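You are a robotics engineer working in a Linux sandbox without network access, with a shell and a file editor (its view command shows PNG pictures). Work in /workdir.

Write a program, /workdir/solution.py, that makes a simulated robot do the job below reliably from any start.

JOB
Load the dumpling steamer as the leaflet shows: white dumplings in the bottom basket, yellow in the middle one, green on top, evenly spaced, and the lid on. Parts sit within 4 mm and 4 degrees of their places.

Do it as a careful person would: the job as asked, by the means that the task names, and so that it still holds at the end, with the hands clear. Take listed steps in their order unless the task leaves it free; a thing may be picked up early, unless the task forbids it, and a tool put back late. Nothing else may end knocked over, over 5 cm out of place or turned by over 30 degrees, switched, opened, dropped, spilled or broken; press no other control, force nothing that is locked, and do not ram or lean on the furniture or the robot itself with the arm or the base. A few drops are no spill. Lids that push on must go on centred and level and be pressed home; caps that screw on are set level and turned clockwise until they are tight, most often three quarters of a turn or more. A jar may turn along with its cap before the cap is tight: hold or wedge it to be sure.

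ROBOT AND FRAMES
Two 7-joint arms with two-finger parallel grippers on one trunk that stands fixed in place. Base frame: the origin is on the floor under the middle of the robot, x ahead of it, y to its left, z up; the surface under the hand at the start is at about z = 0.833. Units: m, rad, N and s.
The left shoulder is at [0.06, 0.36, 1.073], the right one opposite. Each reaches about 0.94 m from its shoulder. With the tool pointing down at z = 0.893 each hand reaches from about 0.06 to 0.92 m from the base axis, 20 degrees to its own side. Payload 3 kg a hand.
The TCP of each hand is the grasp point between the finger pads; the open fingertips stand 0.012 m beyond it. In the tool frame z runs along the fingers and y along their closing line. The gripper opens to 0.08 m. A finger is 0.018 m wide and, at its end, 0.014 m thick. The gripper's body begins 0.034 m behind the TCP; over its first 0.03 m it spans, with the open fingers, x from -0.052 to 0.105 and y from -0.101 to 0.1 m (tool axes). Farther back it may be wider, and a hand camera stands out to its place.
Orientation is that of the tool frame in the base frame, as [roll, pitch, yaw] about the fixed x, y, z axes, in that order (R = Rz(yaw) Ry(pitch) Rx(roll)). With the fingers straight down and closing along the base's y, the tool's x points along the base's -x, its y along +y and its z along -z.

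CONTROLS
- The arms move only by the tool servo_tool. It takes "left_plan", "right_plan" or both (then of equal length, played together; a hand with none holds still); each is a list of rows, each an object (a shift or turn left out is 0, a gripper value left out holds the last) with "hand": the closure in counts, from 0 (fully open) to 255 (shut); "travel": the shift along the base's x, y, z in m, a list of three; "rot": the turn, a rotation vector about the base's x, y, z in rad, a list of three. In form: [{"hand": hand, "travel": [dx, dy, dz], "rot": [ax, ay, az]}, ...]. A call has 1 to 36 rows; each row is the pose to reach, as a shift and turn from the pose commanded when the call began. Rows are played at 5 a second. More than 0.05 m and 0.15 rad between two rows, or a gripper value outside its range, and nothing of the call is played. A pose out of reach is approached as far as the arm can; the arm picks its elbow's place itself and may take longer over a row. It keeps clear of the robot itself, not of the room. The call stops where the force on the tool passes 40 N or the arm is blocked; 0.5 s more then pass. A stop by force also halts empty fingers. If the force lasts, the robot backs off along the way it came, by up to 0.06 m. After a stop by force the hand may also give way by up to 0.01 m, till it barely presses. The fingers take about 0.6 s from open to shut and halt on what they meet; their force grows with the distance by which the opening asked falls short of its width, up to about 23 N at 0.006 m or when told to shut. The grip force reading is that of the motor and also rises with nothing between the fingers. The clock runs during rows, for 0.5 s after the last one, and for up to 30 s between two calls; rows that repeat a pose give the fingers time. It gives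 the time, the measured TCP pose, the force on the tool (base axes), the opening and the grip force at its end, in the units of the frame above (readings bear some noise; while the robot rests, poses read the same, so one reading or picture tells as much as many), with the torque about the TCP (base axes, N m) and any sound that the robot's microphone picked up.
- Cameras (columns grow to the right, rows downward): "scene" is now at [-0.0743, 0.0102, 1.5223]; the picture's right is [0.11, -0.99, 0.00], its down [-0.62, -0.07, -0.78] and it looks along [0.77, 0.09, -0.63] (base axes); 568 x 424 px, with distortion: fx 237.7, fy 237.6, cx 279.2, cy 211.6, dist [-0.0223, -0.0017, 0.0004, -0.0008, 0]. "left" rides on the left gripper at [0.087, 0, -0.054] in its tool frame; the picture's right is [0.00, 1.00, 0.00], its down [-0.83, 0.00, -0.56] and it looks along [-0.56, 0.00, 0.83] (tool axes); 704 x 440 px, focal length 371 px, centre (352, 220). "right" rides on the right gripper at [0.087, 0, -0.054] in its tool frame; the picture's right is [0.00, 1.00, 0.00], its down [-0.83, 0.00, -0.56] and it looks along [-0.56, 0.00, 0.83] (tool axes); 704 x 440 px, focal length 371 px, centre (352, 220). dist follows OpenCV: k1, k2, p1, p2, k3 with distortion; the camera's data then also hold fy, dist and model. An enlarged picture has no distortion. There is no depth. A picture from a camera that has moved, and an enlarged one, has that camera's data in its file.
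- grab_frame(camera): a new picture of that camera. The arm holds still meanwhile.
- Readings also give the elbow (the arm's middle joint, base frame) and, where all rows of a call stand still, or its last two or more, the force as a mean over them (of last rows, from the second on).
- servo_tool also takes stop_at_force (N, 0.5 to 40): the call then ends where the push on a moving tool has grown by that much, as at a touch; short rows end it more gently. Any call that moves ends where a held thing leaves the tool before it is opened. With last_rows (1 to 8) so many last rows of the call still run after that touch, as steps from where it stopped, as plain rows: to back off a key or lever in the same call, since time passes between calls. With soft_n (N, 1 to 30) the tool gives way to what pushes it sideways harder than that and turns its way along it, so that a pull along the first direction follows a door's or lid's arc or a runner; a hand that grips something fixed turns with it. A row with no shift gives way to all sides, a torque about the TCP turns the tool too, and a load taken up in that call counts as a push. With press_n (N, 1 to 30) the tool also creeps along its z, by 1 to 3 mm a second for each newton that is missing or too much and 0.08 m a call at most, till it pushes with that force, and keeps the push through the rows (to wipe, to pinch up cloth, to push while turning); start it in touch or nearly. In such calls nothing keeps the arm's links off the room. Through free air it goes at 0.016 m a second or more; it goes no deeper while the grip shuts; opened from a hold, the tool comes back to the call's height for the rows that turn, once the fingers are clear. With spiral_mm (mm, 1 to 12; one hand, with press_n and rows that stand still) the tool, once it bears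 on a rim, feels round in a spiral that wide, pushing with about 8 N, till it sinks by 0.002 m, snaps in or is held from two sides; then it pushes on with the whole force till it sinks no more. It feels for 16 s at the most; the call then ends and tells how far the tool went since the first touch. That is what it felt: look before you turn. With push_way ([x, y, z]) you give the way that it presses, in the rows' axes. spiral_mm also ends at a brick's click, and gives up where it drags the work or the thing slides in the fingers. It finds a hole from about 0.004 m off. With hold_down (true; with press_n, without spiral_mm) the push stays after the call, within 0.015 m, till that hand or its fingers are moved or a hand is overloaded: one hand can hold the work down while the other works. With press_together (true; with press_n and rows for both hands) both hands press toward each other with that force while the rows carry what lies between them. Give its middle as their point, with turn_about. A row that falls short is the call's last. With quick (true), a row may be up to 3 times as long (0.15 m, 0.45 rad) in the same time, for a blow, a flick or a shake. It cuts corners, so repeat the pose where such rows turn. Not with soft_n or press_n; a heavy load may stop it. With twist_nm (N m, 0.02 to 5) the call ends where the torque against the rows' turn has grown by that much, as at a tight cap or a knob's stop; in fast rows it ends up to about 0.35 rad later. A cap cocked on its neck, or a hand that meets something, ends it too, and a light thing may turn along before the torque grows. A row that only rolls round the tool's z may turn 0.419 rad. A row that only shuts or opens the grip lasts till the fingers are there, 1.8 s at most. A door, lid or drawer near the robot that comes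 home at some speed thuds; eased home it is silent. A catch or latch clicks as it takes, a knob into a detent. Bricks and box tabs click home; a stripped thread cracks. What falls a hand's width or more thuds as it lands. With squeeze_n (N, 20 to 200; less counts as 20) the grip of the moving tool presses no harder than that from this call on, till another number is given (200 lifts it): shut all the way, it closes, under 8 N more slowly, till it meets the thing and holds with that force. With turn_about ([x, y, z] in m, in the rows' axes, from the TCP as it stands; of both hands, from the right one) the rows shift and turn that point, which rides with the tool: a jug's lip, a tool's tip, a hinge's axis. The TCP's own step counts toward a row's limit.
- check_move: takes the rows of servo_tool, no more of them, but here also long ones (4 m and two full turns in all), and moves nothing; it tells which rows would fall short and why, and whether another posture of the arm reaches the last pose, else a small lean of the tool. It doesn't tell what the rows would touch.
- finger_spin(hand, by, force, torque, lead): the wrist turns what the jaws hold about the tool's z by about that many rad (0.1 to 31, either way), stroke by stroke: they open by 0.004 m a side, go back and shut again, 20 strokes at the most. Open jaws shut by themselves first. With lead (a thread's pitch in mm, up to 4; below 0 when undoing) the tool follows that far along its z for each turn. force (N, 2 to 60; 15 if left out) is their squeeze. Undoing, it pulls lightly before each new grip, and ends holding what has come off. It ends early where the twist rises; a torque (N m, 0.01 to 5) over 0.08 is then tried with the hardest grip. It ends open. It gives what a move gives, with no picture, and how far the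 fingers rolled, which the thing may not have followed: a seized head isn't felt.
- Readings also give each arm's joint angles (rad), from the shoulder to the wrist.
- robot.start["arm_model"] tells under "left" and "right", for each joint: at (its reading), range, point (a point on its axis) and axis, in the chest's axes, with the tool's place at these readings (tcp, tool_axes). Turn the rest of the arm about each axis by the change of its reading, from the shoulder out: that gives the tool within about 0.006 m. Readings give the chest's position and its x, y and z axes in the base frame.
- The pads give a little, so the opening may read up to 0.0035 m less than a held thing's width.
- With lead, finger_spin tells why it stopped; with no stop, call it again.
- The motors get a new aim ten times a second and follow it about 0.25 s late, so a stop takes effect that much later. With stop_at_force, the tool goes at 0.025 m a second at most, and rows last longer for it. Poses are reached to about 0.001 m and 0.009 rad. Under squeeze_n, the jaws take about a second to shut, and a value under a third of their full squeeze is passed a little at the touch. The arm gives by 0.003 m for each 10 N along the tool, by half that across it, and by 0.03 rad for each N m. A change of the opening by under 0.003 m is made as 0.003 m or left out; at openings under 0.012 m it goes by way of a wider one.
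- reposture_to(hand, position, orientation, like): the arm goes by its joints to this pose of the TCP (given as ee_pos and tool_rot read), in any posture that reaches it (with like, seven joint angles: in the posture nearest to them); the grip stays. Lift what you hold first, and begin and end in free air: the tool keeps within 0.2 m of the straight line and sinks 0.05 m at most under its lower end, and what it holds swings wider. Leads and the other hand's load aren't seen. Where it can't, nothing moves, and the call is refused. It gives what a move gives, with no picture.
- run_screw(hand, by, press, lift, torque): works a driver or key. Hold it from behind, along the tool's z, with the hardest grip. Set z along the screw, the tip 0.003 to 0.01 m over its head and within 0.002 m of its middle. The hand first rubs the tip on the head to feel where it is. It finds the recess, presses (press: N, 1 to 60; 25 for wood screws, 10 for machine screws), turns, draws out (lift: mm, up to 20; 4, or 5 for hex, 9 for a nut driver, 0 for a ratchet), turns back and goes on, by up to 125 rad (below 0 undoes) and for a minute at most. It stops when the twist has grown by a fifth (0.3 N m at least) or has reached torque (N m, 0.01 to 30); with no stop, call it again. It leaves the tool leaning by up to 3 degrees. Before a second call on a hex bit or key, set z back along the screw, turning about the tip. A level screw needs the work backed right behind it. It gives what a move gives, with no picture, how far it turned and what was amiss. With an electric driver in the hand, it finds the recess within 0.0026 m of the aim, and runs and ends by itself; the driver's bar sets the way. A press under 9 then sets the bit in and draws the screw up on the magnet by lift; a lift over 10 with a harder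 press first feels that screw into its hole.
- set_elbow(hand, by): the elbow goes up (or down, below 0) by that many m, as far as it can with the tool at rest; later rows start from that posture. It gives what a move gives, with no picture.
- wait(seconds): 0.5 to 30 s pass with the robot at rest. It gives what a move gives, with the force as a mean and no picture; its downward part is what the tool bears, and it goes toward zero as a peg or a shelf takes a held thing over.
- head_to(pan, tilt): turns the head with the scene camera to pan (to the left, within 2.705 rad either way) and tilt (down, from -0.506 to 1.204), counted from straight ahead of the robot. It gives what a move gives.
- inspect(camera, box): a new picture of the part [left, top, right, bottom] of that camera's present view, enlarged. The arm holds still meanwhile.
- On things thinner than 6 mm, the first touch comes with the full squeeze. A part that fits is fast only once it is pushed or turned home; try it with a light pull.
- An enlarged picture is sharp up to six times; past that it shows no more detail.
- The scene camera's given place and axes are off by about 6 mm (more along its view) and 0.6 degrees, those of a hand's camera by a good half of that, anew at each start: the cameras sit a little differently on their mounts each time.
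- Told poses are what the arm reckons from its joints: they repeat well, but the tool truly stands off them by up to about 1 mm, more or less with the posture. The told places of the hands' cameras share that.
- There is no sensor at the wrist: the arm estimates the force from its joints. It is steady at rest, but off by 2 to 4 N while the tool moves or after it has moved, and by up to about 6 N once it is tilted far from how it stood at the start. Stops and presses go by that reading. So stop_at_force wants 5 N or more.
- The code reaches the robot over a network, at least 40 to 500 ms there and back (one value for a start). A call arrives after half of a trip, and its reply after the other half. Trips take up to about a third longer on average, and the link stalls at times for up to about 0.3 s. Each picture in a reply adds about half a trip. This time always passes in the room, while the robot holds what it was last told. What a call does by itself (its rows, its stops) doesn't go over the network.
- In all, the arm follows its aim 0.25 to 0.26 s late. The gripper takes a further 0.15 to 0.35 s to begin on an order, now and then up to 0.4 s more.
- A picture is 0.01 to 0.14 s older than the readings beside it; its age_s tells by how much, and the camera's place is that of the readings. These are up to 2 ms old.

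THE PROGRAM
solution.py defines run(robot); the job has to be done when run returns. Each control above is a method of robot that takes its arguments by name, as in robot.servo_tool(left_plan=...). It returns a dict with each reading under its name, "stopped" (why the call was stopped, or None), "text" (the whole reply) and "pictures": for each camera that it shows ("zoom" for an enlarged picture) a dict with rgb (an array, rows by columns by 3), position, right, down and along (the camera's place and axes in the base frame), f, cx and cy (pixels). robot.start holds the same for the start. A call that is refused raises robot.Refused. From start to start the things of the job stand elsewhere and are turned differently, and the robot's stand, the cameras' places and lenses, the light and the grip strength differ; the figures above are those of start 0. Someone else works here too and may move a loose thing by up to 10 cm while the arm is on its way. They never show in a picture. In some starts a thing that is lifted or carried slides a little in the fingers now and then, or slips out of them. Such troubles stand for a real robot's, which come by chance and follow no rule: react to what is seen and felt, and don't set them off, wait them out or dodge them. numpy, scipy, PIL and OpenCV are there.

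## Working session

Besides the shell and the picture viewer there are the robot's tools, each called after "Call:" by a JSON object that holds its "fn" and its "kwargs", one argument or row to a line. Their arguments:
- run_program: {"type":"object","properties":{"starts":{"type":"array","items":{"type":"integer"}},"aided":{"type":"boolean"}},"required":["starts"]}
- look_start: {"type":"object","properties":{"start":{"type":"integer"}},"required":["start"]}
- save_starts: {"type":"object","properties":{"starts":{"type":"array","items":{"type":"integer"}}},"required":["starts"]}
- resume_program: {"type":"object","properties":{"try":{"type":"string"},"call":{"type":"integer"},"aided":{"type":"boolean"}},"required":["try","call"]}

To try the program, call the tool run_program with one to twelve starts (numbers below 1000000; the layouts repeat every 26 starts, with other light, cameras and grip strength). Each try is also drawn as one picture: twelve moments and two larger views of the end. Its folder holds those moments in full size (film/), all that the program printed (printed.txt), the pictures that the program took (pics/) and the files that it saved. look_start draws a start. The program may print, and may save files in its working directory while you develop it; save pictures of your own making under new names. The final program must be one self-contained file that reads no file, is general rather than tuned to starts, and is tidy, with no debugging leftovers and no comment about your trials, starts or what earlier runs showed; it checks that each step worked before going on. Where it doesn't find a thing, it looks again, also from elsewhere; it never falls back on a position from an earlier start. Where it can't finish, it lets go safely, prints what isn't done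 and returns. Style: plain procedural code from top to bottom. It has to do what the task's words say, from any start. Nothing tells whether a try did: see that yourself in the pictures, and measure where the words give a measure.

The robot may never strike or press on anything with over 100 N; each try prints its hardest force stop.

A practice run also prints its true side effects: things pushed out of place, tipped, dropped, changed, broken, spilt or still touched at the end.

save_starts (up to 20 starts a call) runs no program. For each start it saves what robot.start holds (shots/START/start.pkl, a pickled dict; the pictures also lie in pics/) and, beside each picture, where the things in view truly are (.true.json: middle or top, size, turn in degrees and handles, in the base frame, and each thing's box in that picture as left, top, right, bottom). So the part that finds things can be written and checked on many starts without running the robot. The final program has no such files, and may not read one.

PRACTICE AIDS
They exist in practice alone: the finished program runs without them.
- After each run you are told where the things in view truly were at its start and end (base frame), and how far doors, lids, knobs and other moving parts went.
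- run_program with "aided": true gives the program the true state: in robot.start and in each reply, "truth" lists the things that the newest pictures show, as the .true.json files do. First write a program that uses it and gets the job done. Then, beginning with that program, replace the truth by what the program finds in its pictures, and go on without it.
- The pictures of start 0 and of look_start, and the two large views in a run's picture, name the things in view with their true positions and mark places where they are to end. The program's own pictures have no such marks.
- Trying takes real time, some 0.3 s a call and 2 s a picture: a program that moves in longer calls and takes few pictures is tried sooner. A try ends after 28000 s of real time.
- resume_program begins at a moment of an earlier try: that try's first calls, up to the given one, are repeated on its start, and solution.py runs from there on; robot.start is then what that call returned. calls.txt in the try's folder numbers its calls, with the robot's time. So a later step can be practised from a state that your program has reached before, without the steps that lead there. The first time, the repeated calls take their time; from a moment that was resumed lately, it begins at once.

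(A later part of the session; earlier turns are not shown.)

Call:
{"fn": "run_program", "kwargs": {
  "starts": [26,27,28,29,31,32,33,37,38,39,42,44],
  "aided": true
}}

```text
start 26: the program ran to its end; ended at 777 s after 421 calls; force stops 0; side effects: none; picture: runs/025_start26/film.png
truly, at the start (base frame, m): bamboo basket middle [0.665, 0.23, 0.861], turned -90.0 degrees; white dumpling middle [0.625, 0.012, 0.847], turned 100.0 degrees; white dumpling middle [0.666, -0.121, 0.855], turned -50.0 degrees; white dumpling middle [0.732, -0.187, 0.855], turned -10.0 degrees; bamboo basket middle [0.84, 0.23, 0.861], turned -55.0 degrees; yellow dumpling middle [0.6, -0.121, 0.855], turned -90.0 degrees; yellow dumpling middle [0.666, -0.187, 0.855], turned -50.0 degrees; yellow dumpling middle [0.732, -0.055, 0.855], turned -10.0 degrees; bamboo basket middle [0.742, 0.385, 0.861], turned -22.0 degrees; green dumpling middle [0.6, -0.187, 0.855], turned -90.0 degrees; green dumpling middle [0.666, -0.055, 0.855], turned -50.0 degrees; green dumpling middle [0.732, -0.121, 0.855], turned -10.0 degrees; bamboo lid middle [0.912, -0.175, 0.854], turned 155.0 degrees; steamer pot middle [0.76, 0.065, 0.868], turned 0.0 degrees; dumpling board middle [0.666, -0.121, 0.837], turned -90.0 degrees; steamer leaflet middle [1.08, 0.159, 0.966], turned -84.0 degrees
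truly, at the end (base frame, m): bamboo basket middle [0.76, 0.065, 0.924], turned -2.0 degrees; white dumpling middle [0.789, 0.047, 0.921], turned -40.0 degrees; bamboo basket middle [0.759, 0.065, 0.973], turned 0.0 degrees; yellow dumpling middle [0.76, 0.1, 0.97], turned -139.0 degrees; yellow dumpling middle [0.789, 0.048, 0.97], turned -39.0 degrees; bamboo basket middle [0.758, 0.065, 1.022], turned -1.0 degrees; green dumpling middle [0.729, 0.048, 1.019], turned 25.0 degrees; green dumpling middle [0.76, 0.1, 1.019], turned -60.0 degrees; green dumpling middle [0.787, 0.048, 1.019], turned 10.0 degrees; bamboo lid middle [0.759, 0.066, 1.064], turned 179.0 degrees
truly, parts that move: middle fridge door turns from 0 (shut) to 105 (open) degrees: 0 at the start, 0 to 0 on the way, 0 at the end
The steamer is loaded.
calls 421 time 776.8 cpu 47

start 27: the program ran to its end; ended at 870 s after 456 calls; force stops 0; side effects: none; picture: runs/025_start27/film.png
truly, at the start (base frame, m): bamboo basket middle [0.66, 0.176, 0.861], turned -89.0 degrees; white dumpling middle [0.61, -0.151, 0.847], turned -148.0 degrees; white dumpling middle [0.751, -0.196, 0.855], turned -53.0 degrees; white dumpling middle [0.783, -0.343, 0.847], turned 64.0 degrees; bamboo basket middle [0.84, 0.18, 0.861], turned -55.0 degrees; yellow dumpling middle [0.685, -0.193, 0.855], turned -93.0 degrees; yellow dumpling middle [0.748, -0.262, 0.855], turned -53.0 degrees; yellow dumpling middle [0.82, -0.133, 0.855], turned -13.0 degrees; bamboo basket middle [0.752, 0.333, 0.861], turned -20.0 degrees; green dumpling middle [0.682, -0.259, 0.855], turned -93.0 degrees; green dumpling middle [0.754, -0.13, 0.855], turned -53.0 degrees; green dumpling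 middle [0.817, -0.199, 0.855], turned -13.0 degrees; bamboo lid middle [0.966, -0.232, 0.854], turned -71.0 degrees; steamer pot middle [0.76, 0.015, 0.868], turned 0.0 degrees; dumpling board middle [0.751, -0.196, 0.837], turned -93.0 degrees
truly, at the end (base frame, m): bamboo basket middle [0.759, 0.014, 0.924], turned -1.0 degrees; white dumpling middle [0.788, -0.003, 0.921], turned -88.0 degrees; bamboo basket middle [0.759, 0.013, 0.973], turned 0.0 degrees; yellow dumpling middle [0.76, 0.048, 0.97], turned 22.0 degrees; yellow dumpling middle [0.788, -0.002, 0.97], turned -97.0 degrees; bamboo basket middle [0.76, 0.013, 1.022], turned 1.0 degrees; green dumpling middle [0.789, -0.003, 1.019], turned -118.0 degrees; green dumpling middle [0.76, 0.048, 1.019], turned -127.0 degrees; green dumpling middle [0.731, -0.003, 1.019], turned 7.0 degrees; bamboo lid middle [0.759, 0.013, 1.064], turned -90.0 degrees
The steamer is loaded.
calls 456 time 869.6 cpu 47

start 28: the program ran to its end; ended at 732 s after 401 calls; force stops 0; side effects: none; picture: runs/025_start28/film.png
truly, at the start (base frame, m): bamboo basket middle [0.665, 0.18, 0.861], turned -90.0 degrees; white dumpling middle [0.614, -0.12, 0.855], turned -91.0 degrees; white dumpling middle [0.679, -0.187, 0.855], turned -51.0 degrees; white dumpling middle [0.743, -0.255, 0.855], turned -11.0 degrees; bamboo basket middle [0.84, 0.18, 0.861], turned -55.0 degrees; yellow dumpling middle [0.613, -0.186, 0.855], turned -91.0 degrees; yellow dumpling middle [0.677, -0.253, 0.855], turned -51.0 degrees; yellow dumpling middle [0.746, -0.123, 0.855], turned -11.0 degrees; bamboo basket middle [0.752, 0.333, 0.861], turned -20.0 degrees; green dumpling middle [0.611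, -0.252, 0.855], turned -91.0 degrees; green dumpling middle [0.68, -0.121, 0.855], turned -51.0 degrees; green dumpling middle [0.745, -0.189, 0.855], turned -11.0 degrees; bamboo lid middle [0.937, -0.3, 0.854], turned 52.0 degrees; steamer pot middle [0.76, 0.015, 0.868], turned 0.0 degrees; dumpling board middle [0.679, -0.187, 0.837], turned -91.0 degrees
truly, at the end (base frame, m): bamboo basket middle [0.758, 0.016, 0.924], turned 1.0 degrees; white dumpling middle [0.787, -0.001, 0.921], turned -36.0 degrees; bamboo basket middle [0.759, 0.015, 0.973], turned 0.0 degrees; yellow dumpling middle [0.758, 0.049, 0.97], turned -141.0 degrees; yellow dumpling middle [0.789, -0.001, 0.97], turned -76.0 degrees; bamboo basket middle [0.76, 0.015, 1.022], turned 1.0 degrees; green dumpling middle [0.789, -0.002, 1.019], turned -67.0 degrees; green dumpling middle [0.759, 0.051, 1.019], turned 13.0 degrees; green dumpling middle [0.73, -0.003, 1.019], turned 3.0 degrees; bamboo lid middle [0.759, 0.016, 1.064], turned 91.0 degrees
The steamer is loaded.
calls 401 time 731.4 cpu 43

start 29: the program ran to its end; ended at 837 s after 452 calls; force stops 0; side effects: none; picture: runs/025_start29/film.png
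truly, at the start (base frame, m): bamboo basket middle [0.665, 0.33, 0.861], turned -90.0 degrees; white dumpling middle [0.628, 0.012, 0.855], turned -96.0 degrees; white dumpling middle [0.686, -0.061, 0.855], turned -56.0 degrees; white dumpling middle [0.78, -0.191, 0.847], turned 165.0 degrees; bamboo basket middle [0.84, 0.33, 0.861], turned -55.0 degrees; yellow dumpling middle [0.621, -0.053, 0.855], turned -96.0 degrees; yellow dumpling middle [0.679, -0.126, 0.855], turned -56.0 degrees; yellow dumpling middle [0.759, -0.002, 0.855], turned -16.0 degrees; bamboo basket middle [0.758, 0.484, 0.861], turned -21.0 degrees; green dumpling middle [0.613, -0.119, 0.855], turned -96.0 degrees; green dumpling middle [0.694, 0.005, 0.855], turned -56.0 degrees; green dumpling middle [0.752, -0.068, 0.855], turned -16.0 degrees; bamboo lid middle [0.949, -0.155, 0.854], turned -62.0 degrees; dumpling board middle [0.686, -0.061, 0.837], turned -96.0 degrees; steamer pot middle [0.76, 0.165, 0.868], turned 0.0 degrees
truly, at the end (base frame, m): bamboo basket middle [0.759, 0.165, 0.924], turned -1.0 degrees; bamboo basket middle [0.759, 0.165, 0.973], turned 0.0 degrees; yellow dumpling middle [0.789, 0.149, 0.97], turned -46.0 degrees; yellow dumpling middle [0.729, 0.148, 0.97], turned -122.0 degrees; bamboo basket middle [0.759, 0.164, 1.022], turned -1.0 degrees; green dumpling middle [0.73, 0.147, 1.019], turned -27.0 degrees; green dumpling middle [0.759, 0.199, 1.019], turned -92.0 degrees; green dumpling middle [0.788, 0.147, 1.019], turned -17.0 degrees; bamboo lid middle [0.76, 0.164, 1.064], turned -90.0 degrees
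truly, parts that move: middle fridge door turns from 0 (shut) to 105 (open) degrees: 0 at the start, 0 to 0 on the way, 0 at the end
The steamer is loaded.
calls 452 time 837.4 cpu 51

start 31: the program ran to its end; ended at 787 s after 416 calls; force stops 0; side effects: none; picture: runs/025_start31/film.png
truly, at the start (base frame, m): bamboo basket middle [0.665, 0.33, 0.861], turned -90.0 degrees; white dumpling middle [0.612, 0.01, 0.855], turned -83.0 degrees; white dumpling middle [0.686, -0.047, 0.855], turned -43.0 degrees; white dumpling middle [0.76, -0.105, 0.855], turned -3.0 degrees; bamboo basket middle [0.84, 0.33, 0.861], turned -55.0 degrees; yellow dumpling middle [0.621, -0.055, 0.855], turned -83.0 degrees; yellow dumpling middle [0.694, -0.113, 0.855], turned -43.0 degrees; yellow dumpling middle [0.744, 0.026, 0.855], turned -3.0 degrees; bamboo basket middle [0.8, 0.49, 0.861], turned -20.0 degrees; green dumpling middle [0.629, -0.121, 0.855], turned -83.0 degrees; green dumpling middle [0.678, 0.018, 0.855], turned -43.0 degrees; green dumpling middle [0.752, -0.039, 0.855], turned -3.0 degrees; bamboo lid middle [0.905, -0.101, 0.854], turned -69.0 degrees; dumpling board middle [0.686, -0.047, 0.837], turned -83.0 degrees; steamer pot middle [0.76, 0.165, 0.868], turned 0.0 degrees
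truly, at the end (base frame, m): bamboo basket middle [0.76, 0.164, 0.924], turned 2.0 degrees; bamboo basket middle [0.761, 0.164, 0.973], turned 0.0 degrees; yellow dumpling middle [0.731, 0.148, 0.97], turned -18.0 degrees; yellow dumpling middle [0.79, 0.147, 0.97], turned -38.0 degrees; bamboo basket middle [0.76, 0.165, 1.022], turned 0.0 degrees; green dumpling middle [0.731, 0.148, 1.019], turned -13.0 degrees; green dumpling middle [0.76, 0.198, 1.019], turned -97.0 degrees; green dumpling middle [0.789, 0.147, 1.019], turned -3.0 degrees; bamboo lid middle [0.759, 0.165, 1.064], turned -90.0 degrees
truly, parts that move: middle fridge door turns from 0 (shut) to 105 (open) degrees: 0 at the start, 0 to 0 on the way, 0 at the end
The steamer is loaded.
calls 416 time 786.6 cpu 47

start 32: the program ran to its end; ended at 933 s after 522 calls; force stops 0; side effects: none; picture: runs/025_start32/film.png
truly, at the start (base frame, m): bamboo basket middle [0.665, 0.13, 0.861], turned -90.0 degrees; white dumpling middle [0.676, -0.175, 0.855], turned -93.0 degrees; white dumpling middle [0.738, -0.244, 0.855], turned -53.0 degrees; white dumpling middle [0.816, -0.33, 0.855], turned 49.0 degrees; bamboo basket middle [0.867, 0.129, 0.861], turned -59.0 degrees; yellow dumpling middle [0.672, -0.241, 0.855], turned -93.0 degrees; yellow dumpling middle [0.735, -0.31, 0.855], turned -53.0 degrees; yellow dumpling middle [0.808, -0.181, 0.855], turned -13.0 degrees; bamboo basket middle [0.759, 0.282, 0.861], turned -18.0 degrees; green dumpling middle [0.669, -0.306, 0.855], turned -93.0 degrees; green dumpling middle [0.742, -0.178, 0.855], turned -53.0 degrees; green dumpling middle [0.804, -0.247, 0.855], turned -13.0 degrees; bamboo lid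 middle [0.977, -0.294, 0.854], turned -89.0 degrees; dumpling board middle [0.738, -0.244, 0.837], turned -93.0 degrees
truly, at the end (base frame, m): bamboo basket middle [0.76, -0.036, 0.924], turned 0.0 degrees; white dumpling middle [0.79, -0.052, 0.921], turned -88.0 degrees; bamboo basket middle [0.759, -0.036, 0.973], turned 0.0 degrees; yellow dumpling middle [0.758, -0.002, 0.97], turned 2.0 degrees; yellow dumpling middle [0.729, -0.053, 0.97], turned -28.0 degrees; yellow dumpling middle [0.789, -0.052, 0.97], turned -104.0 degrees; bamboo basket middle [0.759, -0.036, 1.022], turned 0.0 degrees; green dumpling middle [0.789, -0.052, 1.019], turned -124.0 degrees; green dumpling middle [0.758, -0.002, 1.019], turned -3.0 degrees; green dumpling middle [0.729, -0.054, 1.019], turned 7.0 degrees; bamboo lid middle [0.759, -0.036, 1.064], turned -89.0 degrees
The steamer is loaded.
calls 522 time 932.4 cpu 53

start 33: the program ran to its end; ended at 720 s after 415 calls; force stops 0; side effects: none; picture: runs/025_start33/film.png
truly, at the start (base frame, m): bamboo basket middle [0.665, 0.18, 0.861], turned -90.0 degrees; white dumpling middle [0.611, -0.135, 0.855], turned -90.0 degrees; white dumpling middle [0.677, -0.2, 0.855], turned -50.0 degrees; white dumpling middle [0.763, -0.291, 0.855], turned 50.0 degrees; bamboo basket middle [0.84, 0.18, 0.861], turned -55.0 degrees; yellow dumpling middle [0.611, -0.201, 0.855], turned -90.0 degrees; yellow dumpling middle [0.678, -0.266, 0.855], turned -50.0 degrees; yellow dumpling middle [0.743, -0.134, 0.855], turned -10.0 degrees; bamboo basket middle [0.752, 0.333, 0.861], turned -20.0 degrees; green dumpling middle [0.612, -0.267, 0.855], turned -90.0 degrees; green dumpling middle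 [0.677, -0.134, 0.855], turned -50.0 degrees; green dumpling middle [0.743, -0.2, 0.855], turned -10.0 degrees; bamboo lid middle [0.907, -0.245, 0.854], turned -104.0 degrees; steamer pot middle [0.76, 0.015, 0.868], turned 0.0 degrees; dumpling board middle [0.677, -0.2, 0.837], turned -90.0 degrees
truly, at the end (base frame, m): bamboo basket middle [0.759, 0.015, 0.924], turned 1.0 degrees; bamboo basket middle [0.76, 0.014, 0.973], turned -1.0 degrees; yellow dumpling middle [0.759, 0.049, 0.97], turned 26.0 degrees; yellow dumpling middle [0.789, -0.003, 0.97], turned -35.0 degrees; bamboo basket middle [0.761, 0.014, 1.022], turned 1.0 degrees; green dumpling middle [0.789, -0.003, 1.019], turned -65.0 degrees; green dumpling middle [0.759, 0.05, 1.019], turned 30.0 degrees; green dumpling middle [0.731, -0.001, 1.019], turned 5.0 degrees; bamboo lid middle [0.76, 0.015, 1.064], turned -90.0 degrees
truly, parts that move: middle fridge door turns from 0 (shut) to 105 (open) degrees: 0 at the start, 0 to 0 on the way, 0 at the end
The steamer is loaded.
calls 415 time 719.6 cpu 46

start 37: the program ran to its end; ended at 675 s after 401 calls; force stops 0; side effects: none; picture: runs/025_start37/film.png
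truly, at the start (base frame, m): bamboo basket middle [0.665, 0.13, 0.861], turned -90.0 degrees; white dumpling middle [0.615, -0.193, 0.855], turned -94.0 degrees; white dumpling middle [0.676, -0.263, 0.855], turned -54.0 degrees; white dumpling middle [0.759, -0.377, 0.851], turned 70.0 degrees; bamboo basket middle [0.84, 0.13, 0.861], turned -55.0 degrees; yellow dumpling middle [0.61, -0.258, 0.855], turned -94.0 degrees; yellow dumpling middle [0.671, -0.329, 0.855], turned -54.0 degrees; yellow dumpling middle [0.746, -0.202, 0.855], turned -14.0 degrees; bamboo basket middle [0.789, 0.282, 0.861], turned -15.0 degrees; green dumpling middle [0.605, -0.324, 0.855], turned -94.0 degrees; green dumpling middle [0.681, -0.197, 0.855], turned -54.0 degrees; green dumpling middle [0.742, -0.268, 0.855], turned -14.0 degrees; bamboo lid middle [0.899, -0.266, 0.854], turned 123.0 degrees; steamer pot middle [0.76, -0.035, 0.868], turned 0.0 degrees; dumpling board middle [0.676, -0.263, 0.837], turned -94.0 degrees
truly, at the end (base frame, m): bamboo basket middle [0.76, -0.035, 0.924], turned -1.0 degrees; white dumpling middle [0.789, -0.052, 0.921], turned -89.0 degrees; bamboo basket middle [0.76, -0.034, 0.973], turned 0.0 degrees; yellow dumpling middle [0.789, -0.053, 0.97], turned -129.0 degrees; yellow dumpling middle [0.731, -0.051, 0.97], turned -29.0 degrees; yellow dumpling middle [0.76, -0.001, 0.97], turned 46.0 degrees; bamboo basket middle [0.76, -0.034, 1.022], turned -1.0 degrees; green dumpling middle [0.759, -0.001, 1.019], turned 16.0 degrees; green dumpling middle [0.73, -0.051, 1.019], turned 6.0 degrees; bamboo lid middle [0.76, -0.034, 1.064], turned 180.0 degrees
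truly, parts that move: middle fridge door turns from 0 (shut) to 105 (open) degrees: 0 at the start, 0 to 0 on the way, 0 at the end
The steamer is loaded.
calls 401 time 674.8 cpu 41

start 38: the program ran to its end; ended at 822 s after 418 calls; force stops 0; side effects: none; picture: runs/025_start38/film.png
truly, at the start (base frame, m): bamboo basket middle [0.665, 0.23, 0.861], turned -90.0 degrees; white dumpling middle [0.591, -0.071, 0.855], turned 111.0 degrees; white dumpling middle [0.678, -0.147, 0.855], turned -47.0 degrees; white dumpling middle [0.747, -0.21, 0.855], turned -7.0 degrees; bamboo basket middle [0.84, 0.23, 0.861], turned -55.0 degrees; yellow dumpling middle [0.612, -0.15, 0.855], turned -87.0 degrees; yellow dumpling middle [0.681, -0.213, 0.855], turned -47.0 degrees; yellow dumpling middle [0.741, -0.078, 0.855], turned -7.0 degrees; bamboo basket middle [0.732, 0.388, 0.861], turned -21.0 degrees; green dumpling middle [0.615, -0.216, 0.855], turned -87.0 degrees; green dumpling middle [0.675, -0.081, 0.855], turned -47.0 degrees; green dumpling middle [0.744, -0.144, 0.855], turned -7.0 degrees; bamboo lid middle [0.897, -0.153, 0.854], turned -15.0 degrees; dumpling board middle [0.678, -0.147, 0.837], turned -87.0 degrees; steamer pot middle [0.76, 0.065, 0.868], turned 0.0 degrees
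truly, at the end (base frame, m): bamboo basket middle [0.758, 0.064, 0.924], turned -2.0 degrees; white dumpling middle [0.787, 0.048, 0.921], turned -38.0 degrees; bamboo basket middle [0.758, 0.065, 0.973], turned 1.0 degrees; yellow dumpling middle [0.788, 0.047, 0.97], turned -76.0 degrees; yellow dumpling middle [0.73, 0.048, 0.97], turned -32.0 degrees; yellow dumpling middle [0.759, 0.099, 0.97], turned 43.0 degrees; bamboo basket middle [0.759, 0.066, 1.022], turned -1.0 degrees; green dumpling middle [0.789, 0.048, 1.019], turned -72.0 degrees; green dumpling middle [0.76, 0.099, 1.019], turned -63.0 degrees; bamboo lid middle [0.759, 0.066, 1.064], turned -1.0 degrees
truly, parts that move: middle fridge door turns from 0 (shut) to 105 (open) degrees: 0 at the start, 0 to 0 on the way, 0 at the end
The steamer is loaded.
calls 418 time 822.0 cpu 45

start 39: the program ran to its end; ended at 1185 s after 545 calls; force stops 0; side effects: none; picture: runs/025_start39/film.png
truly, at the start (base frame, m): bamboo basket middle [0.665, 0.18, 0.861], turned -90.0 degrees; white dumpling middle [0.693, -0.162, 0.855], turned -117.0 degrees; white dumpling middle [0.722, -0.251, 0.855], turned -77.0 degrees; white dumpling middle [0.751, -0.34, 0.855], turned -37.0 degrees; bamboo basket middle [0.84, 0.18, 0.861], turned -55.0 degrees; yellow dumpling middle [0.66, -0.209, 0.855], turned 37.0 degrees; yellow dumpling middle [0.692, -0.31, 0.855], turned -77.0 degrees; yellow dumpling middle [0.81, -0.211, 0.855], turned -31.0 degrees; bamboo basket middle [0.744, 0.336, 0.861], turned -21.0 degrees; green dumpling middle [0.633, -0.28, 0.855], turned -117.0 degrees; green dumpling middle [0.752, -0.192, 0.855], turned -77.0 degrees; green dumpling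 middle [0.781, -0.281, 0.855], turned -37.0 degrees; bamboo lid middle [0.946, -0.252, 0.854], turned -176.0 degrees; steamer pot middle [0.76, 0.015, 0.868], turned 0.0 degrees; dumpling board middle [0.722, -0.251, 0.837], turned -117.0 degrees
truly, at the end (base frame, m): bamboo basket middle [0.759, 0.014, 0.924], turned 3.0 degrees; white dumpling middle [0.789, -0.003, 0.921], turned -77.0 degrees; bamboo basket middle [0.759, 0.015, 0.973], turned 1.0 degrees; yellow dumpling middle [0.789, -0.003, 0.97], turned 57.0 degrees; yellow dumpling middle [0.758, 0.049, 0.97], turned 9.0 degrees; yellow dumpling middle [0.729, -0.004, 0.97], turned -11.0 degrees; bamboo basket middle [0.76, 0.014, 1.022], turned 1.0 degrees; green dumpling middle [0.79, -0.002, 1.019], turned -112.0 degrees; green dumpling middle [0.759, 0.048, 1.019], turned 38.0 degrees; bamboo lid middle [0.76, 0.015, 1.064], turned -178.0 degrees
truly, parts that move: left fridge door turns from 0 (shut) to 105 (open) degrees: 0 at the start, 0 to 0 on the way, 0 at the end; middle fridge door turns from 0 (shut) to 105 (open) degrees: 0 at the start, 0 to 0 on the way, 0 at the end
The steamer is loaded.
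calls 545 time 1184.4 cpu 66

start 42: the program ran to its end; ended at 624 s after 318 calls; force stops 0; side effects: none; picture: runs/025_start42/film.png
truly, at the start (base frame, m): bamboo basket middle [0.665, 0.28, 0.861], turned -90.0 degrees; white dumpling middle [0.641, -0.025, 0.855], turned -97.0 degrees; white dumpling middle [0.698, -0.099, 0.855], turned -57.0 degrees; white dumpling middle [0.772, -0.213, 0.852], turned -175.0 degrees; bamboo basket middle [0.84, 0.28, 0.861], turned -55.0 degrees; yellow dumpling middle [0.633, -0.091, 0.855], turned -97.0 degrees; yellow dumpling middle [0.69, -0.164, 0.855], turned -57.0 degrees; yellow dumpling middle [0.772, -0.041, 0.855], turned -17.0 degrees; bamboo basket middle [0.782, 0.437, 0.861], turned -22.0 degrees; green dumpling middle [0.625, -0.156, 0.855], turned -97.0 degrees; green dumpling middle [0.706, -0.033, 0.855], turned -57.0 degrees; green dumpling middle [0.764, -0.107, 0.855], turned -17.0 degrees; bamboo lid middle [0.922, -0.151, 0.854], turned -159.0 degrees; steamer pot middle [0.76, 0.115, 0.868], turned 0.0 degrees; dumpling board middle [0.698, -0.099, 0.837], turned -97.0 degrees
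truly, at the end (base frame, m): bamboo basket middle [0.76, 0.114, 0.924], turned -1.0 degrees; white dumpling middle [0.641, -0.025, 0.855], turned -97.0 degrees; white dumpling middle [0.698, -0.099, 0.855], turned -57.0 degrees; white dumpling middle [0.772, -0.213, 0.852], turned -175.0 degrees; bamboo basket middle [0.84, 0.28, 0.861], turned -55.0 degrees; yellow dumpling middle [0.633, -0.091, 0.855], turned -97.0 degrees; yellow dumpling middle [0.69, -0.164, 0.855], turned -57.0 degrees; yellow dumpling middle [0.772, -0.041, 0.855], turned -17.0 degrees; bamboo basket middle [0.782, 0.437, 0.861], turned -22.0 degrees; green dumpling middle [0.625, -0.156, 0.855], turned -97.0 degrees; green dumpling middle [0.706, -0.033, 0.855], turned -57.0 degrees; green dumpling middle [0.764, -0.107, 0.855], turned -17.0 degrees; bamboo lid middle [0.922, -0.151, 0.854], turned -159.0 degrees
Not done: white, basket, yellow, basket, green, lid
calls 318 time 623.5 cpu 43

start 44: the program ran to its end; ended at 746 s after 431 calls; force stops 0; side effects: none; picture: runs/025_start44/film.png
truly, at the start (base frame, m): bamboo basket middle [0.665, 0.23, 0.861], turned -90.0 degrees; white dumpling middle [0.636, -0.073, 0.855], turned -91.0 degrees; white dumpling middle [0.701, -0.14, 0.855], turned -51.0 degrees; white dumpling middle [0.785, -0.288, 0.847], turned -152.0 degrees; bamboo basket middle [0.84, 0.23, 0.861], turned -55.0 degrees; yellow dumpling middle [0.635, -0.139, 0.855], turned -91.0 degrees; yellow dumpling middle [0.701, -0.206, 0.855], turned -51.0 degrees; yellow dumpling middle [0.768, -0.074, 0.855], turned -11.0 degrees; bamboo basket middle [0.752, 0.383, 0.861], turned -20.0 degrees; green dumpling middle [0.635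, -0.205, 0.855], turned -91.0 degrees; green dumpling middle [0.702, -0.074, 0.855], turned -51.0 degrees; green dumpling middle [0.767, -0.14, 0.855], turned -11.0 degrees; bamboo lid middle [0.95, -0.194, 0.854], turned -98.0 degrees; dumpling board middle [0.701, -0.14, 0.837], turned -91.0 degrees; steamer pot middle [0.76, 0.065, 0.868], turned 0.0 degrees
truly, at the end (base frame, m): bamboo basket middle [0.76, 0.065, 0.924], turned -1.0 degrees; bamboo basket middle [0.759, 0.066, 0.973], turned 0.0 degrees; yellow dumpling middle [0.789, 0.048, 0.97], turned -82.0 degrees; yellow dumpling middle [0.732, 0.052, 0.97], turned -39.0 degrees; yellow dumpling middle [0.759, 0.1, 0.97], turned -100.0 degrees; bamboo basket middle [0.759, 0.065, 1.022], turned 0.0 degrees; green dumpling middle [0.789, 0.048, 1.019], turned -75.0 degrees; green dumpling middle [0.76, 0.099, 1.019], turned 9.0 degrees; green dumpling middle [0.731, 0.049, 1.019], turned 4.0 degrees; bamboo lid middle [0.758, 0.066, 1.064], turned -90.0 degrees
The steamer is loaded.
calls 431 time 745.9 cpu 47
```

```bash
cd /workdir; python dev/score.py 025; grep -v "\. servo\|\. grab\|\. wait\|park" runs/025_start42/log.txt | sed -n '/fill_basket/,$p' | cut -c1-260 | head -40
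```

```text
025_start26     rings 0.0/2 1.0/0 2.0/1 1.4/1 | dump 34.0 w1.2 1.1 1.1 y1.4 0.6 0.6 g1.7 1.6 2.4 | parts 4 dumps 10 surveys 11 short 0 back 0 false 0 none 1 tb 0
025_start27     rings 1.4/1 2.2/0 2.0/1 2.2/0 | dump 34.0 w1.2 1.1 1.8 y1.4 1.1 2.0 g1.2 1.5 1.1 | parts 5 dumps 10 surveys 12 short 0 back 1 false 1 none 0 tb 0
025_start28     rings 2.2/1 1.0/0 0.0/1 1.4/1 | dump 34.0 w2.0 1.2 2.6 y2.0 1.6 1.1 g2.2 1.1 0.9 | parts 4 dumps 9 surveys 10 short 0 back 0 false 0 none 0 tb 0
025_start29     rings 1.0/1 1.0/0 1.4/1 1.0/0 | dump 34.0 w1.1 1.8 1.0 y1.0 1.6 1.1 g1.2 1.1 1.8 | parts 5 dumps 10 surveys 12 short 0 back 0 false 0 none 1 tb 0
025_start31     rings 1.0/2 1.4/0 0.0/0 1.0/0 | dump 34.0 w1.2 1.1 2.0 y1.4 1.1 1.1 g1.0 0.4 1.1 | parts 4 dumps 9 surveys 11 short 0 back 0 false 0 none 1 tb 0
025_start32     rings 1.0/0 1.4/0 1.4/0 1.4/1 | dump 34.0 w1.0 1.1 1.1 y2.2 1.8 1.1 g2.2 2.5 1.1 | parts 5 dumps 13 surveys 14 short 0 back 0 false 0 none 0 tb 0
025_start33     rings 1.0/1 1.0/1 1.4/1 0.0/0 | dump 34.0 w1.0 1.5 0.6 y1.9 0.6 1.1 g2.4 2.7 1.8 | parts 4 dumps 10 surveys 11 short 0 back 0 false 0 none 1 tb 0
025_start37     rings 0.0/1 1.0/0 1.0/1 1.0/0 | dump 34.0 w1.0 0.9 0.5 y1.0 1.1 2.0 g1.9 1.1 0.5 | parts 4 dumps 9 surveys 10 short 0 back 0 false 0 none 0 tb 0
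025_start38     rings 2.2/2 2.0/1 1.4/1 1.4/1 | dump 34.0 w1.0 2.3 2.4 y1.6 1.3 1.8 g1.1 1.1 1.0 | parts 4 dumps 9 surveys 11 short 0 back 0 false 0 none 1 tb 0
025_start39     rings 1.4/3 1.0/1 1.0/1 0.0/2 | dump 34.0 w2.2 1.6 1.6 y2.0 2.5 1.5 g1.4 1.1 0.6 | parts 5 dumps 11 surveys 15 short 0 back 1 false 1 none 1 tb 0
025_start42     rings 1.0/1 | dump 34.0 | parts 1 dumps 9 surveys 13 short 0 back 0 false 0 none 0 tb 0
025_start44     rings 0.0/1 1.4/0 1.0/0 2.2/0 | dump 34.0 w0.6 1.5 1.1 y1.4 4.3 1.1 g1.0 1.8 0.6 | parts 4 dumps 10 surveys 11 short 0 back 0 false 0 none 0 tb 0
 63  112.0 > fill_basket  white
 63  112.0   > survey  white 3
 67  120.9   < survey True cpu 1.5
 67  120.9         = whi(0.698,-0.098) whi(0.640,-0.024) yel(0.632,-0.090) yel(0.690,-0.163) gre(0.624,-0.155) gre(0.706,-0.032) yel(0.772,-0.040) whi(0.776,-0.211) gre(0.764,-0.106) bas(0.839,0.282) lid(0.918,-0.149) bas(0.782,0.437) {'centre': array([ 0.6957
 67  120.9   < plan_dumpling PLAN left <white [ 0.6401 -0.0241  0.8511] lean 0.0 sup 0.97> [err [-0.9  0.9  1.1] yaw -97.0 tilt 0] pick -35/-4 put 30/-4 depth 0.0075 merit -0.0010 target [0.7304 0.0972 0.916 ] final True cpu 0.9
 67  120.9   > look_closely  left <white [ 0.6401 -0.0241  0.8511] lean 0.0 sup 0.97> [err [-0.9  0.9  1.1] yaw -97.0 tilt 0] 0
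 71  133.4   < look_closely <white [ 0.6411 -0.0251  0.8502] lean 0.0 sup 0.97 crown 0.68> [err [ 0.1 -0.1  0.2] yaw -97.0 tilt 0] cpu 0.4
 71  133.4   < plan_dumpling PLAN left <white [ 0.6411 -0.0251  0.8502] lean 0.0 sup 0.97 crown 0.68> [err [ 0.1 -0.1  0.2] yaw -97.0 tilt 0] pick -35/-4 put 30/-4 depth 0.0075 merit -0.0010 target [0.7304 0.0972 0.916 ] final True cpu 0.4
 71  133.4   > carry_dumpling  PLAN left <white [ 0.6411 -0.0251  0.8502] lean 0.0 sup 0.97 crown 0.68> [err [ 0.1 -0.1  0.2] yaw -97.0 tilt 0] pick -35/-4 put 30/-4 depth 0.0075 merit -0.0010 target [0.7304 0.0972 0.916 ] final True
 76  140.1     < sight_dumpling [-0.      0.      0.0002] cpu 0.1
 78  144.0     < lower -0.0004 cpu 0.0
 86  154.8     < grip_gently False cpu 0.0
 88  157.9   < carry_dumpling False cpu 0.1
 88  157.9   > look_at_stack  left None 0
 91  163.6   < look_at_stack True cpu 0.2
 91  163.6         = <basket [0.7595 0.1138 0.952 ] lean 0.4 sup 1.00 grain -1.0> [err [-0.5 -0.2  0. ] yaw -1.0 tilt 0] 
 91  163.6   > survey  white 3
 95  173.1   < survey True cpu 1.6
 95  173.1         = yel(0.633,-0.089) whi(0.641,-0.023) whi(0.699,-0.097) yel(0.691,-0.163) gre(0.625,-0.155) gre(0.707,-0.031) yel(0.772,-0.039) whi(0.777,-0.211) gre(0.765,-0.105) bas(0.839,0.282) lid(0.919,-0.149) bas(0.782,0.437) {'centre': array([ 0.6962
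 95  173.1   < plan_dumpling PLAN left <white [ 0.6411 -0.0233  0.8502] lean 0.0 sup 0.97> [err [0.1 1.7 0.2] yaw -97.0 tilt 0] pick -40/-4 put 30/-4 depth 0.0075 merit -0.0010 target [0.7306 0.0971 0.916 ] final True cpu 0.9
 95  173.1   > look_closely  left <white [ 0.6411 -0.0233  0.8502] lean 0.0 sup 0.97> [err [0.1 1.7 0.2] yaw -97.0 tilt 0] 1
 99  186.8   < look_closely <white [ 0.6408 -0.0248  0.8503] lean 0.0 sup 0.90 crown 0.48> [err [-0.2  0.2  0.3] yaw -97.0 tilt 0] cpu 0.5
 99  186.8   < plan_dumpling PLAN left <white [ 0.6408 -0.0248  0.8503] lean 0.0 sup 0.90 crown 0.48> [err [-0.2  0.2  0.3] yaw -97.0 tilt 0] pick -35/-4 put 30/-4 depth 0.0075 merit -0.0010 target [0.7306 0.0971 0.916 ] final True cpu 0.5
 99  186.8   > carry_dumpling  PLAN left <white [ 0.6408 -0.0248  0.8503] lean 0.0 sup 0.90 crown 0.48> [err [-0.2  0.2  0.3] yaw -97.0 tilt 0] pick -35/-4 put 30/-4 depth 0.0075 merit -0.0010 target [0.7306 0.0971 0.916 ] final True
103  193.7     < sight_dumpling [ 0.0001 -0.0001  0.0003] cpu 0.1
105  197.5     < lower -0.0000 cpu 0.0
113  208.5     < grip_gently False cpu 0.0
115  211.6   < carry_dumpling False cpu 0.1
115  211.6   > look_at_stack  left None 0
118  217.4   < look_at_stack True cpu 0.2
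118  217.4         = <basket [0.7593 0.1141 0.952 ] lean 0.4 sup 1.00 grain -1.0> [err [-0.7  0.1  0. ] yaw -1.0 tilt 0] 
118  217.4   > survey  white 3
122  227.0   < survey True cpu 1.5
122  227.0         = yel(0.633,-0.089) whi(0.699,-0.097) whi(0.641,-0.023) yel(0.691,-0.163) gre(0.625,-0.155) yel(0.773,-0.039) gre(0.707,-0.031) whi(0.776,-0.211) gre(0.765,-0.105) bas(0.839,0.282) lid(0.919,-0.149) bas(0.782,0.437) {'centre': array([ 0.6963
122  227.0   < plan_dumpling PLAN left <white [ 0.6411 -0.0233  0.8505] lean 0.0 sup 0.97> [err [0.1 1.7 0.5] yaw -97.0 tilt 0] pick -40/-4 put 30/-4 depth 0.0075 merit -0.0010 target [0.7303 0.0973 0.916 ] final True cpu 0.9
122  227.0   > look_closely  left <white [ 0.6411 -0.0233  0.8505] lean 0.0 sup 0.97> [err [0.1 1.7 0.5] yaw -97.0 tilt 0] 2
126  239.5   < look_closely <white [ 0.6411 -0.0248  0.8507] lean 0.0 sup 0.95 crown 0.63> [err [0.1 0.2 0.7] yaw -97.0 tilt 0] cpu 0.4
126  239.5   < plan_dumpling PLAN left <white [ 0.6411 -0.0248  0.8507] lean 0.0 sup 0.95 crown 0.63> [err [0.1 0.2 0.7] yaw -97.0 tilt 0] pick -35/-4 put 30/-4 depth 0.0075 merit -0.0010 target [0.7303 0.0973 0.916 ] final True cpu 0.4
126  239.5   > carry_dumpling  PLAN left <white [ 0.6411 -0.0248  0.8507] lean 0.0 sup 0.95 crown 0.63> [err [0.1 0.2 0.7] yaw -97.0 tilt 0] pick -35/-4 put 30/-4 depth 0.0075 merit -0.0010 target [0.7303 0.0973 0.916 ] final True
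130  246.0     < sight_dumpling [-0.0001 -0.     -0.0001] cpu 0.1
```

```bash
cd /workdir; sed -n '/^ 72 /,/^ 87 /p' runs/025_start42/log.txt | grep "servo" | cut -c1-130; echo; grep -v "\. servo\|\. grab\|\. wait\|park" runs/025_start44/log.txt | sed -n '/> fill_basket  yellow/,/> fill_basket  green/p' | grep "= <\|> carry\|TRUTH\|sight_b\|lower" | cut -c1-250; echo; for s in 39 26 31 38; do grep "find_handles\|= \['<pot" runs/025_start$s/log.txt | cut -c1-150; grep -m1 "= <basket" runs/025_start$s/log.txt;  done
```

```text
 72  135.6     . servo left 1 [ 0.648  -0.0687  0.9328] -80/-17 open 46.2 ff 0.1 F [ 1.2  0.9 -0.3]   
 73  136.5         . servo left 1 [ 0.6481 -0.0696  0.9475] -80/-17 open 46.2 ff 0.0 F [-0.8  2.2 -0.9]   
 74  138.9         . servo left 8 [ 0.642  -0.0246  0.9484] -35/-4 open 46.2 ff 0.0 F [0.  0.3 0.1]   
 75  140.1         . servo left 2 [ 0.641  -0.0258  0.9066] -35/-4 open 46.2 ff 0.0 F [-1.5 -0.4 -0.2]   
 77  141.3         . servo left 1 [ 0.6419 -0.0257  0.9072] -35/-4 open 46.2 ff 0.0 F [-1.2  1.  -0.2]   
 78  144.0         . servo left 10 [ 0.6418 -0.0255  0.8575] -35/-4 open 46.2 ff 0.0 F [-2.4  1.9  2.1]   
 79  145.1       . servo left 1 [ 0.6417 -0.0255  0.8576] -35/-4 open 37.0 ff 0.0 F [-2.4  1.9  2. ]   
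 80  146.5       . servo left 1 [ 0.6417 -0.0255  0.8576] -35/-4 open 41.3 ff 0.0 F [-2.3  1.9  2.1]   
 81  147.8       . servo left 1 [ 0.6417 -0.0255  0.8576] -35/-4 open 37.0 ff 0.0 F [-2.4  1.9  2. ]   
 82  149.2       . servo left 1 [ 0.6417 -0.0255  0.8576] -35/-4 open 41.3 ff 0.1 F [-2.4  1.9  2.1]   
 83  150.6       . servo left 1 [ 0.6417 -0.0255  0.8576] -35/-4 open 37.0 ff 0.2 F [-2.4  1.9  2.1]   
 84  152.0       . servo left 1 [ 0.6417 -0.0255  0.8576] -35/-4 open 41.3 ff 0.1 F [-2.4  1.9  2. ]   
 85  153.4       . servo left 1 [ 0.6417 -0.0255  0.8576] -35/-4 open 37.0 ff 0.0 F [-2.3  1.9  2. ]   
 86  154.8       . servo left 1 [ 0.6417 -0.0255  0.8576] -35/-4 open 41.3 ff 0.1 F [-2.4  1.9  2.1]   
 87  156.0     . servo left 1 [ 0.6417 -0.0255  0.8576] -35/-4 open 46.2 ff 0.0 F [-2.3  1.9  2.1]   

185  326.4   > carry_dumpling  PLAN left <yellow [ 0.6347 -0.1388  0.8505] lean 0.0 sup 0.97 crown 0.51> [err [-0.3  0.2  0.5] yaw -91.0 tilt 0] pick -40/8 put -30/8 depth 0.0090 merit -0.0013 target [0.7879 0.0485 0.965 ] final True
191  336.3     < lower 0.0003 cpu 0.0
199  345.8     < sight_basket [ 0.     -0.0005  0.    ] cpu 0.1
201  349.9     < lower 0.0009 cpu 0.0
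206  358.3         = <basket [0.7581 0.0651 1.001 ] lean 0.3 sup 0.99 grain 0.9> [err [-0.9  0.1  0. ] yaw 1.0 tilt 0] 
206  358.3         = <yellow [0.7879 0.0474 0.9654] lean 0.0 sup 0.90 crown 0.55> [err [-0.1  0.4  0.4] yaw -80.0 tilt 0] off 1.0
211  369.7   > carry_dumpling  PLAN right <yellow [ 0.7008 -0.2066  0.85  ] lean 0.0 sup 0.97 crown 0.60> [err [-0.2 -0.6  0. ] yaw -51.0 tilt 0] pick 15/0 put 30/0 depth 0.0060 merit -0.0037 target [0.729  0.0483 0.965 ] final True
217  376.8     < lower -0.0000 cpu 0.0
225  386.1     < sight_basket [ 0.0006 -0.0003  0.    ] cpu 0.1
227  390.4     < lower -0.0003 cpu 0.0
232  398.9         = <basket [0.7585 0.0655 1.001 ] lean 0.3 sup 0.99 grain 0.9> [err [-0.5  0.5  0. ] yaw 1.0 tilt 0] 
232  398.9         = <yellow [0.7295 0.0477 0.9657] lean 0.0 sup 0.91 crown 0.47> [err [ 0.5 -0.3  0.7] yaw -36.0 tilt 0] off 1.0
232  398.9         = <yellow [0.7883 0.0477 0.9657] lean 0.0 sup 0.86 crown 0.48> [err [0.3 0.7 0.7] yaw -80.0 tilt 0] off 1.1
236  410.1   > carry_dumpling  PLAN right <yellow [ 0.7675 -0.0748  0.851 ] lean 0.0 sup 0.97 crown 0.59> [err [-0.5 -0.8  1. ] yaw -11.0 tilt 0] pick 60/0 put 25/0 depth 0.0060 merit -0.0001 target [ 0.6291 -0.074   0.85  ] final False
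243  422.7     < lower -0.0000 cpu 0.0
253  434.8     < lower 0.0008 cpu 0.0
258  444.1         = <basket [0.7592 0.0655 1.001 ] lean 0.3 sup 0.99 grain 0.9> [err [0.2 0.5 0. ] yaw 1.0 tilt 0] 
258  444.1         = <yellow [0.7302 0.0476 0.9664] lean 0.0 sup 0.92 crown 0.43> [err [ 1.2 -0.4  1.4] yaw -36.0 tilt 0] off 1.2
258  444.1         = <yellow [0.7893 0.0476 0.9652] lean 0.0 sup 0.88 crown 0.46> [err [1.3 0.6 0.2] yaw -80.0 tilt 0] off 1.3
265  463.8   > carry_dumpling  PLAN left <yellow [ 0.628  -0.0735  0.8503] lean 0.0 sup 0.97 crown 0.57> [err [-1.   0.5  0.3] yaw -45.0 tilt 0] pick -35/-8 put -90/-8 depth 0.0090 merit -0.0014 target [0.7594 0.0998 0.965 ] final True
272  474.9     < lower 0.0002 cpu 0.0
280  484.0     < sight_basket [-0.0014 -0.0005  0.    ] cpu 0.1
282  488.1     < lower 0.0011 cpu 0.0
288  498.7         = <basket [0.7582 0.0649 1.001 ] lean 0.3 sup 0.99 grain 0.9> [err [-0.8 -0.1  0. ] yaw 1.0 tilt 0] 
288  498.7         = <yellow [0.7294 0.0479 0.9666] lean 0.0 sup 0.91 crown 0.49> [err [ 0.4 -0.1  1.6] yaw -36.0 tilt 0] off 0.4
288  498.7         = <yellow [0.7578 0.099  0.9652] lean 0.0 sup 0.90 crown 0.52> [err [-0.2 -0.   0.2] yaw -99.0 tilt 0] off 0.6
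288  498.7         = <yellow [0.7881 0.0471 0.9649] lean 0.0 sup 0.92 crown 0.55> [err [ 0.1  0.1 -0.1] yaw -80.0 tilt 0] off 1.1
288  498.7       TRUTH [('bamboo ba', [0.76, 0.065, 0.924], 0.0, 0), ('white dum', [0.76, 0.099, 0.921], -146.0, 0), ('white dum', [0.79, 0.047, 0.921], -40.0, 0), ('white dum', [0.73, 0.047, 0.921], -126.0, 0), ('bamboo ba', [0.759, 0.065, 0.973], 1
297  514.8         = <basket [0.7573 0.0656 1.001 ] lean 0.3 sup 0.99 grain 0.9> [err [-1.7  0.6  0. ] yaw 1.0 tilt 0] 
297  514.8         = <yellow [0.757  0.0993 0.9637] lean 0.0 sup 0.90 crown 0.49> [err [-1.   0.3 -1.3] yaw -99.0 tilt 0] off 0.8
297  514.8         = <yellow [0.7284 0.0478 0.9628] lean 0.0 sup 0.93 crown 0.38> [err [-0.6 -0.2 -2.2] yaw -36.0 tilt 0] off 1.0
297  514.8         = <yellow [0.7877 0.0478 0.9622] lean 0.0 sup 0.85 crown 0.46> [err [-0.3  0.8 -2.8] yaw -80.0 tilt 0] off 1.3
297  514.8   > carry_part  PLAN left <basket [0.7521 0.3824 0.8906] lean 0.0 sup 1.00 grain -19.8> [err [ 0.1 -0.6  1.6] yaw -20.0 tilt 0] pick -35/0 put -15/0
306  530.1     < lower 0.0005 cpu 0.0
314  543.6     < lower 0.0021 cpu 0.0
319  552.4         = <basket [0.7581 0.0646 1.0507] lean 0.2 sup 1.00 grain 0.6> [err [-0.9  0.6  0.7] yaw 0.0 tilt 0] 
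319  552.4       TRUTH [('bamboo ba', [0.76, 0.065, 0.924], -1.0, 0), ('white dum', [0.76, 0.099, 0.921], -146.0, 0), ('white dum', [0.79, 0.047, 0.921], -40.0, 0), ('white dum', [0.73, 0.047, 0.921], -127.0, 0), ('bamboo ba', [0.759, 0.066, 0.973], 

 10   14.8   < find_handles 0.0087 cpu 0.0
 13   17.9   < find_handles 0.0305 cpu 0.0
 13   17.9       = ['<pot [0.7596 0.0158 0.903 ] lean 0.0 sup 0.74> [err [-0.4  0.8  0. ] yaw 0.0 tilt 0]'] 1.1250000000000009
 63  129.2         = <basket [0.7584 0.0151 0.9527] lean 0.2 sup 0.99 grain 2.7> [err [-0.6  1.1  0.7] yaw 3.0 tilt 0] 
 10   12.5   < find_handles -0.0087 cpu 0.0
 13   14.8   < find_handles -0.0131 cpu 0.0
 13   14.8       = ['<pot [0.7598 0.0654 0.903 ] lean 0.0 sup 0.72> [err [-0.2  0.4  0. ] yaw 0.0 tilt 0]'] -0.6250000000000014
 64  115.7         = <basket [0.7603 0.0644 0.9516] lean 0.6 sup 0.99 grain -2.5> [err [ 0.3 -0.6 -0.4] yaw -2.0 tilt 0] 
 10   12.9   < find_handles 0.0000 cpu 0.0
 13   16.4   < find_handles 0.0000 cpu 0.0
 13   16.4       = ['<pot [0.7594 0.165  0.903 ] lean 0.0 sup 0.70> [err [-0.6  0.   0. ] yaw 0.0 tilt 0]'] 0.0
 64  116.1         = <basket [0.7594 0.1642 0.9517] lean 0.4 sup 0.97 grain 1.4> [err [-0.6  0.2 -0.3] yaw 2.0 tilt 0] 
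 10   14.8   < find_handles -0.0044 cpu 0.0
 13   17.6   < find_handles -0.0131 cpu 0.0
 13   17.6       = ['<pot [0.7584 0.0632 0.903 ] lean 0.0 sup 0.73> [err [-1.6 -1.8  0. ] yaw 0.0 tilt 0]'] -0.5000000000000029
 64  126.6         = <basket [0.758  0.0634 0.9517] lean 0.5 sup 0.99 grain -2.4> [err [ 0.  -0.6 -0.3] yaw -2.0 tilt 0] 
```

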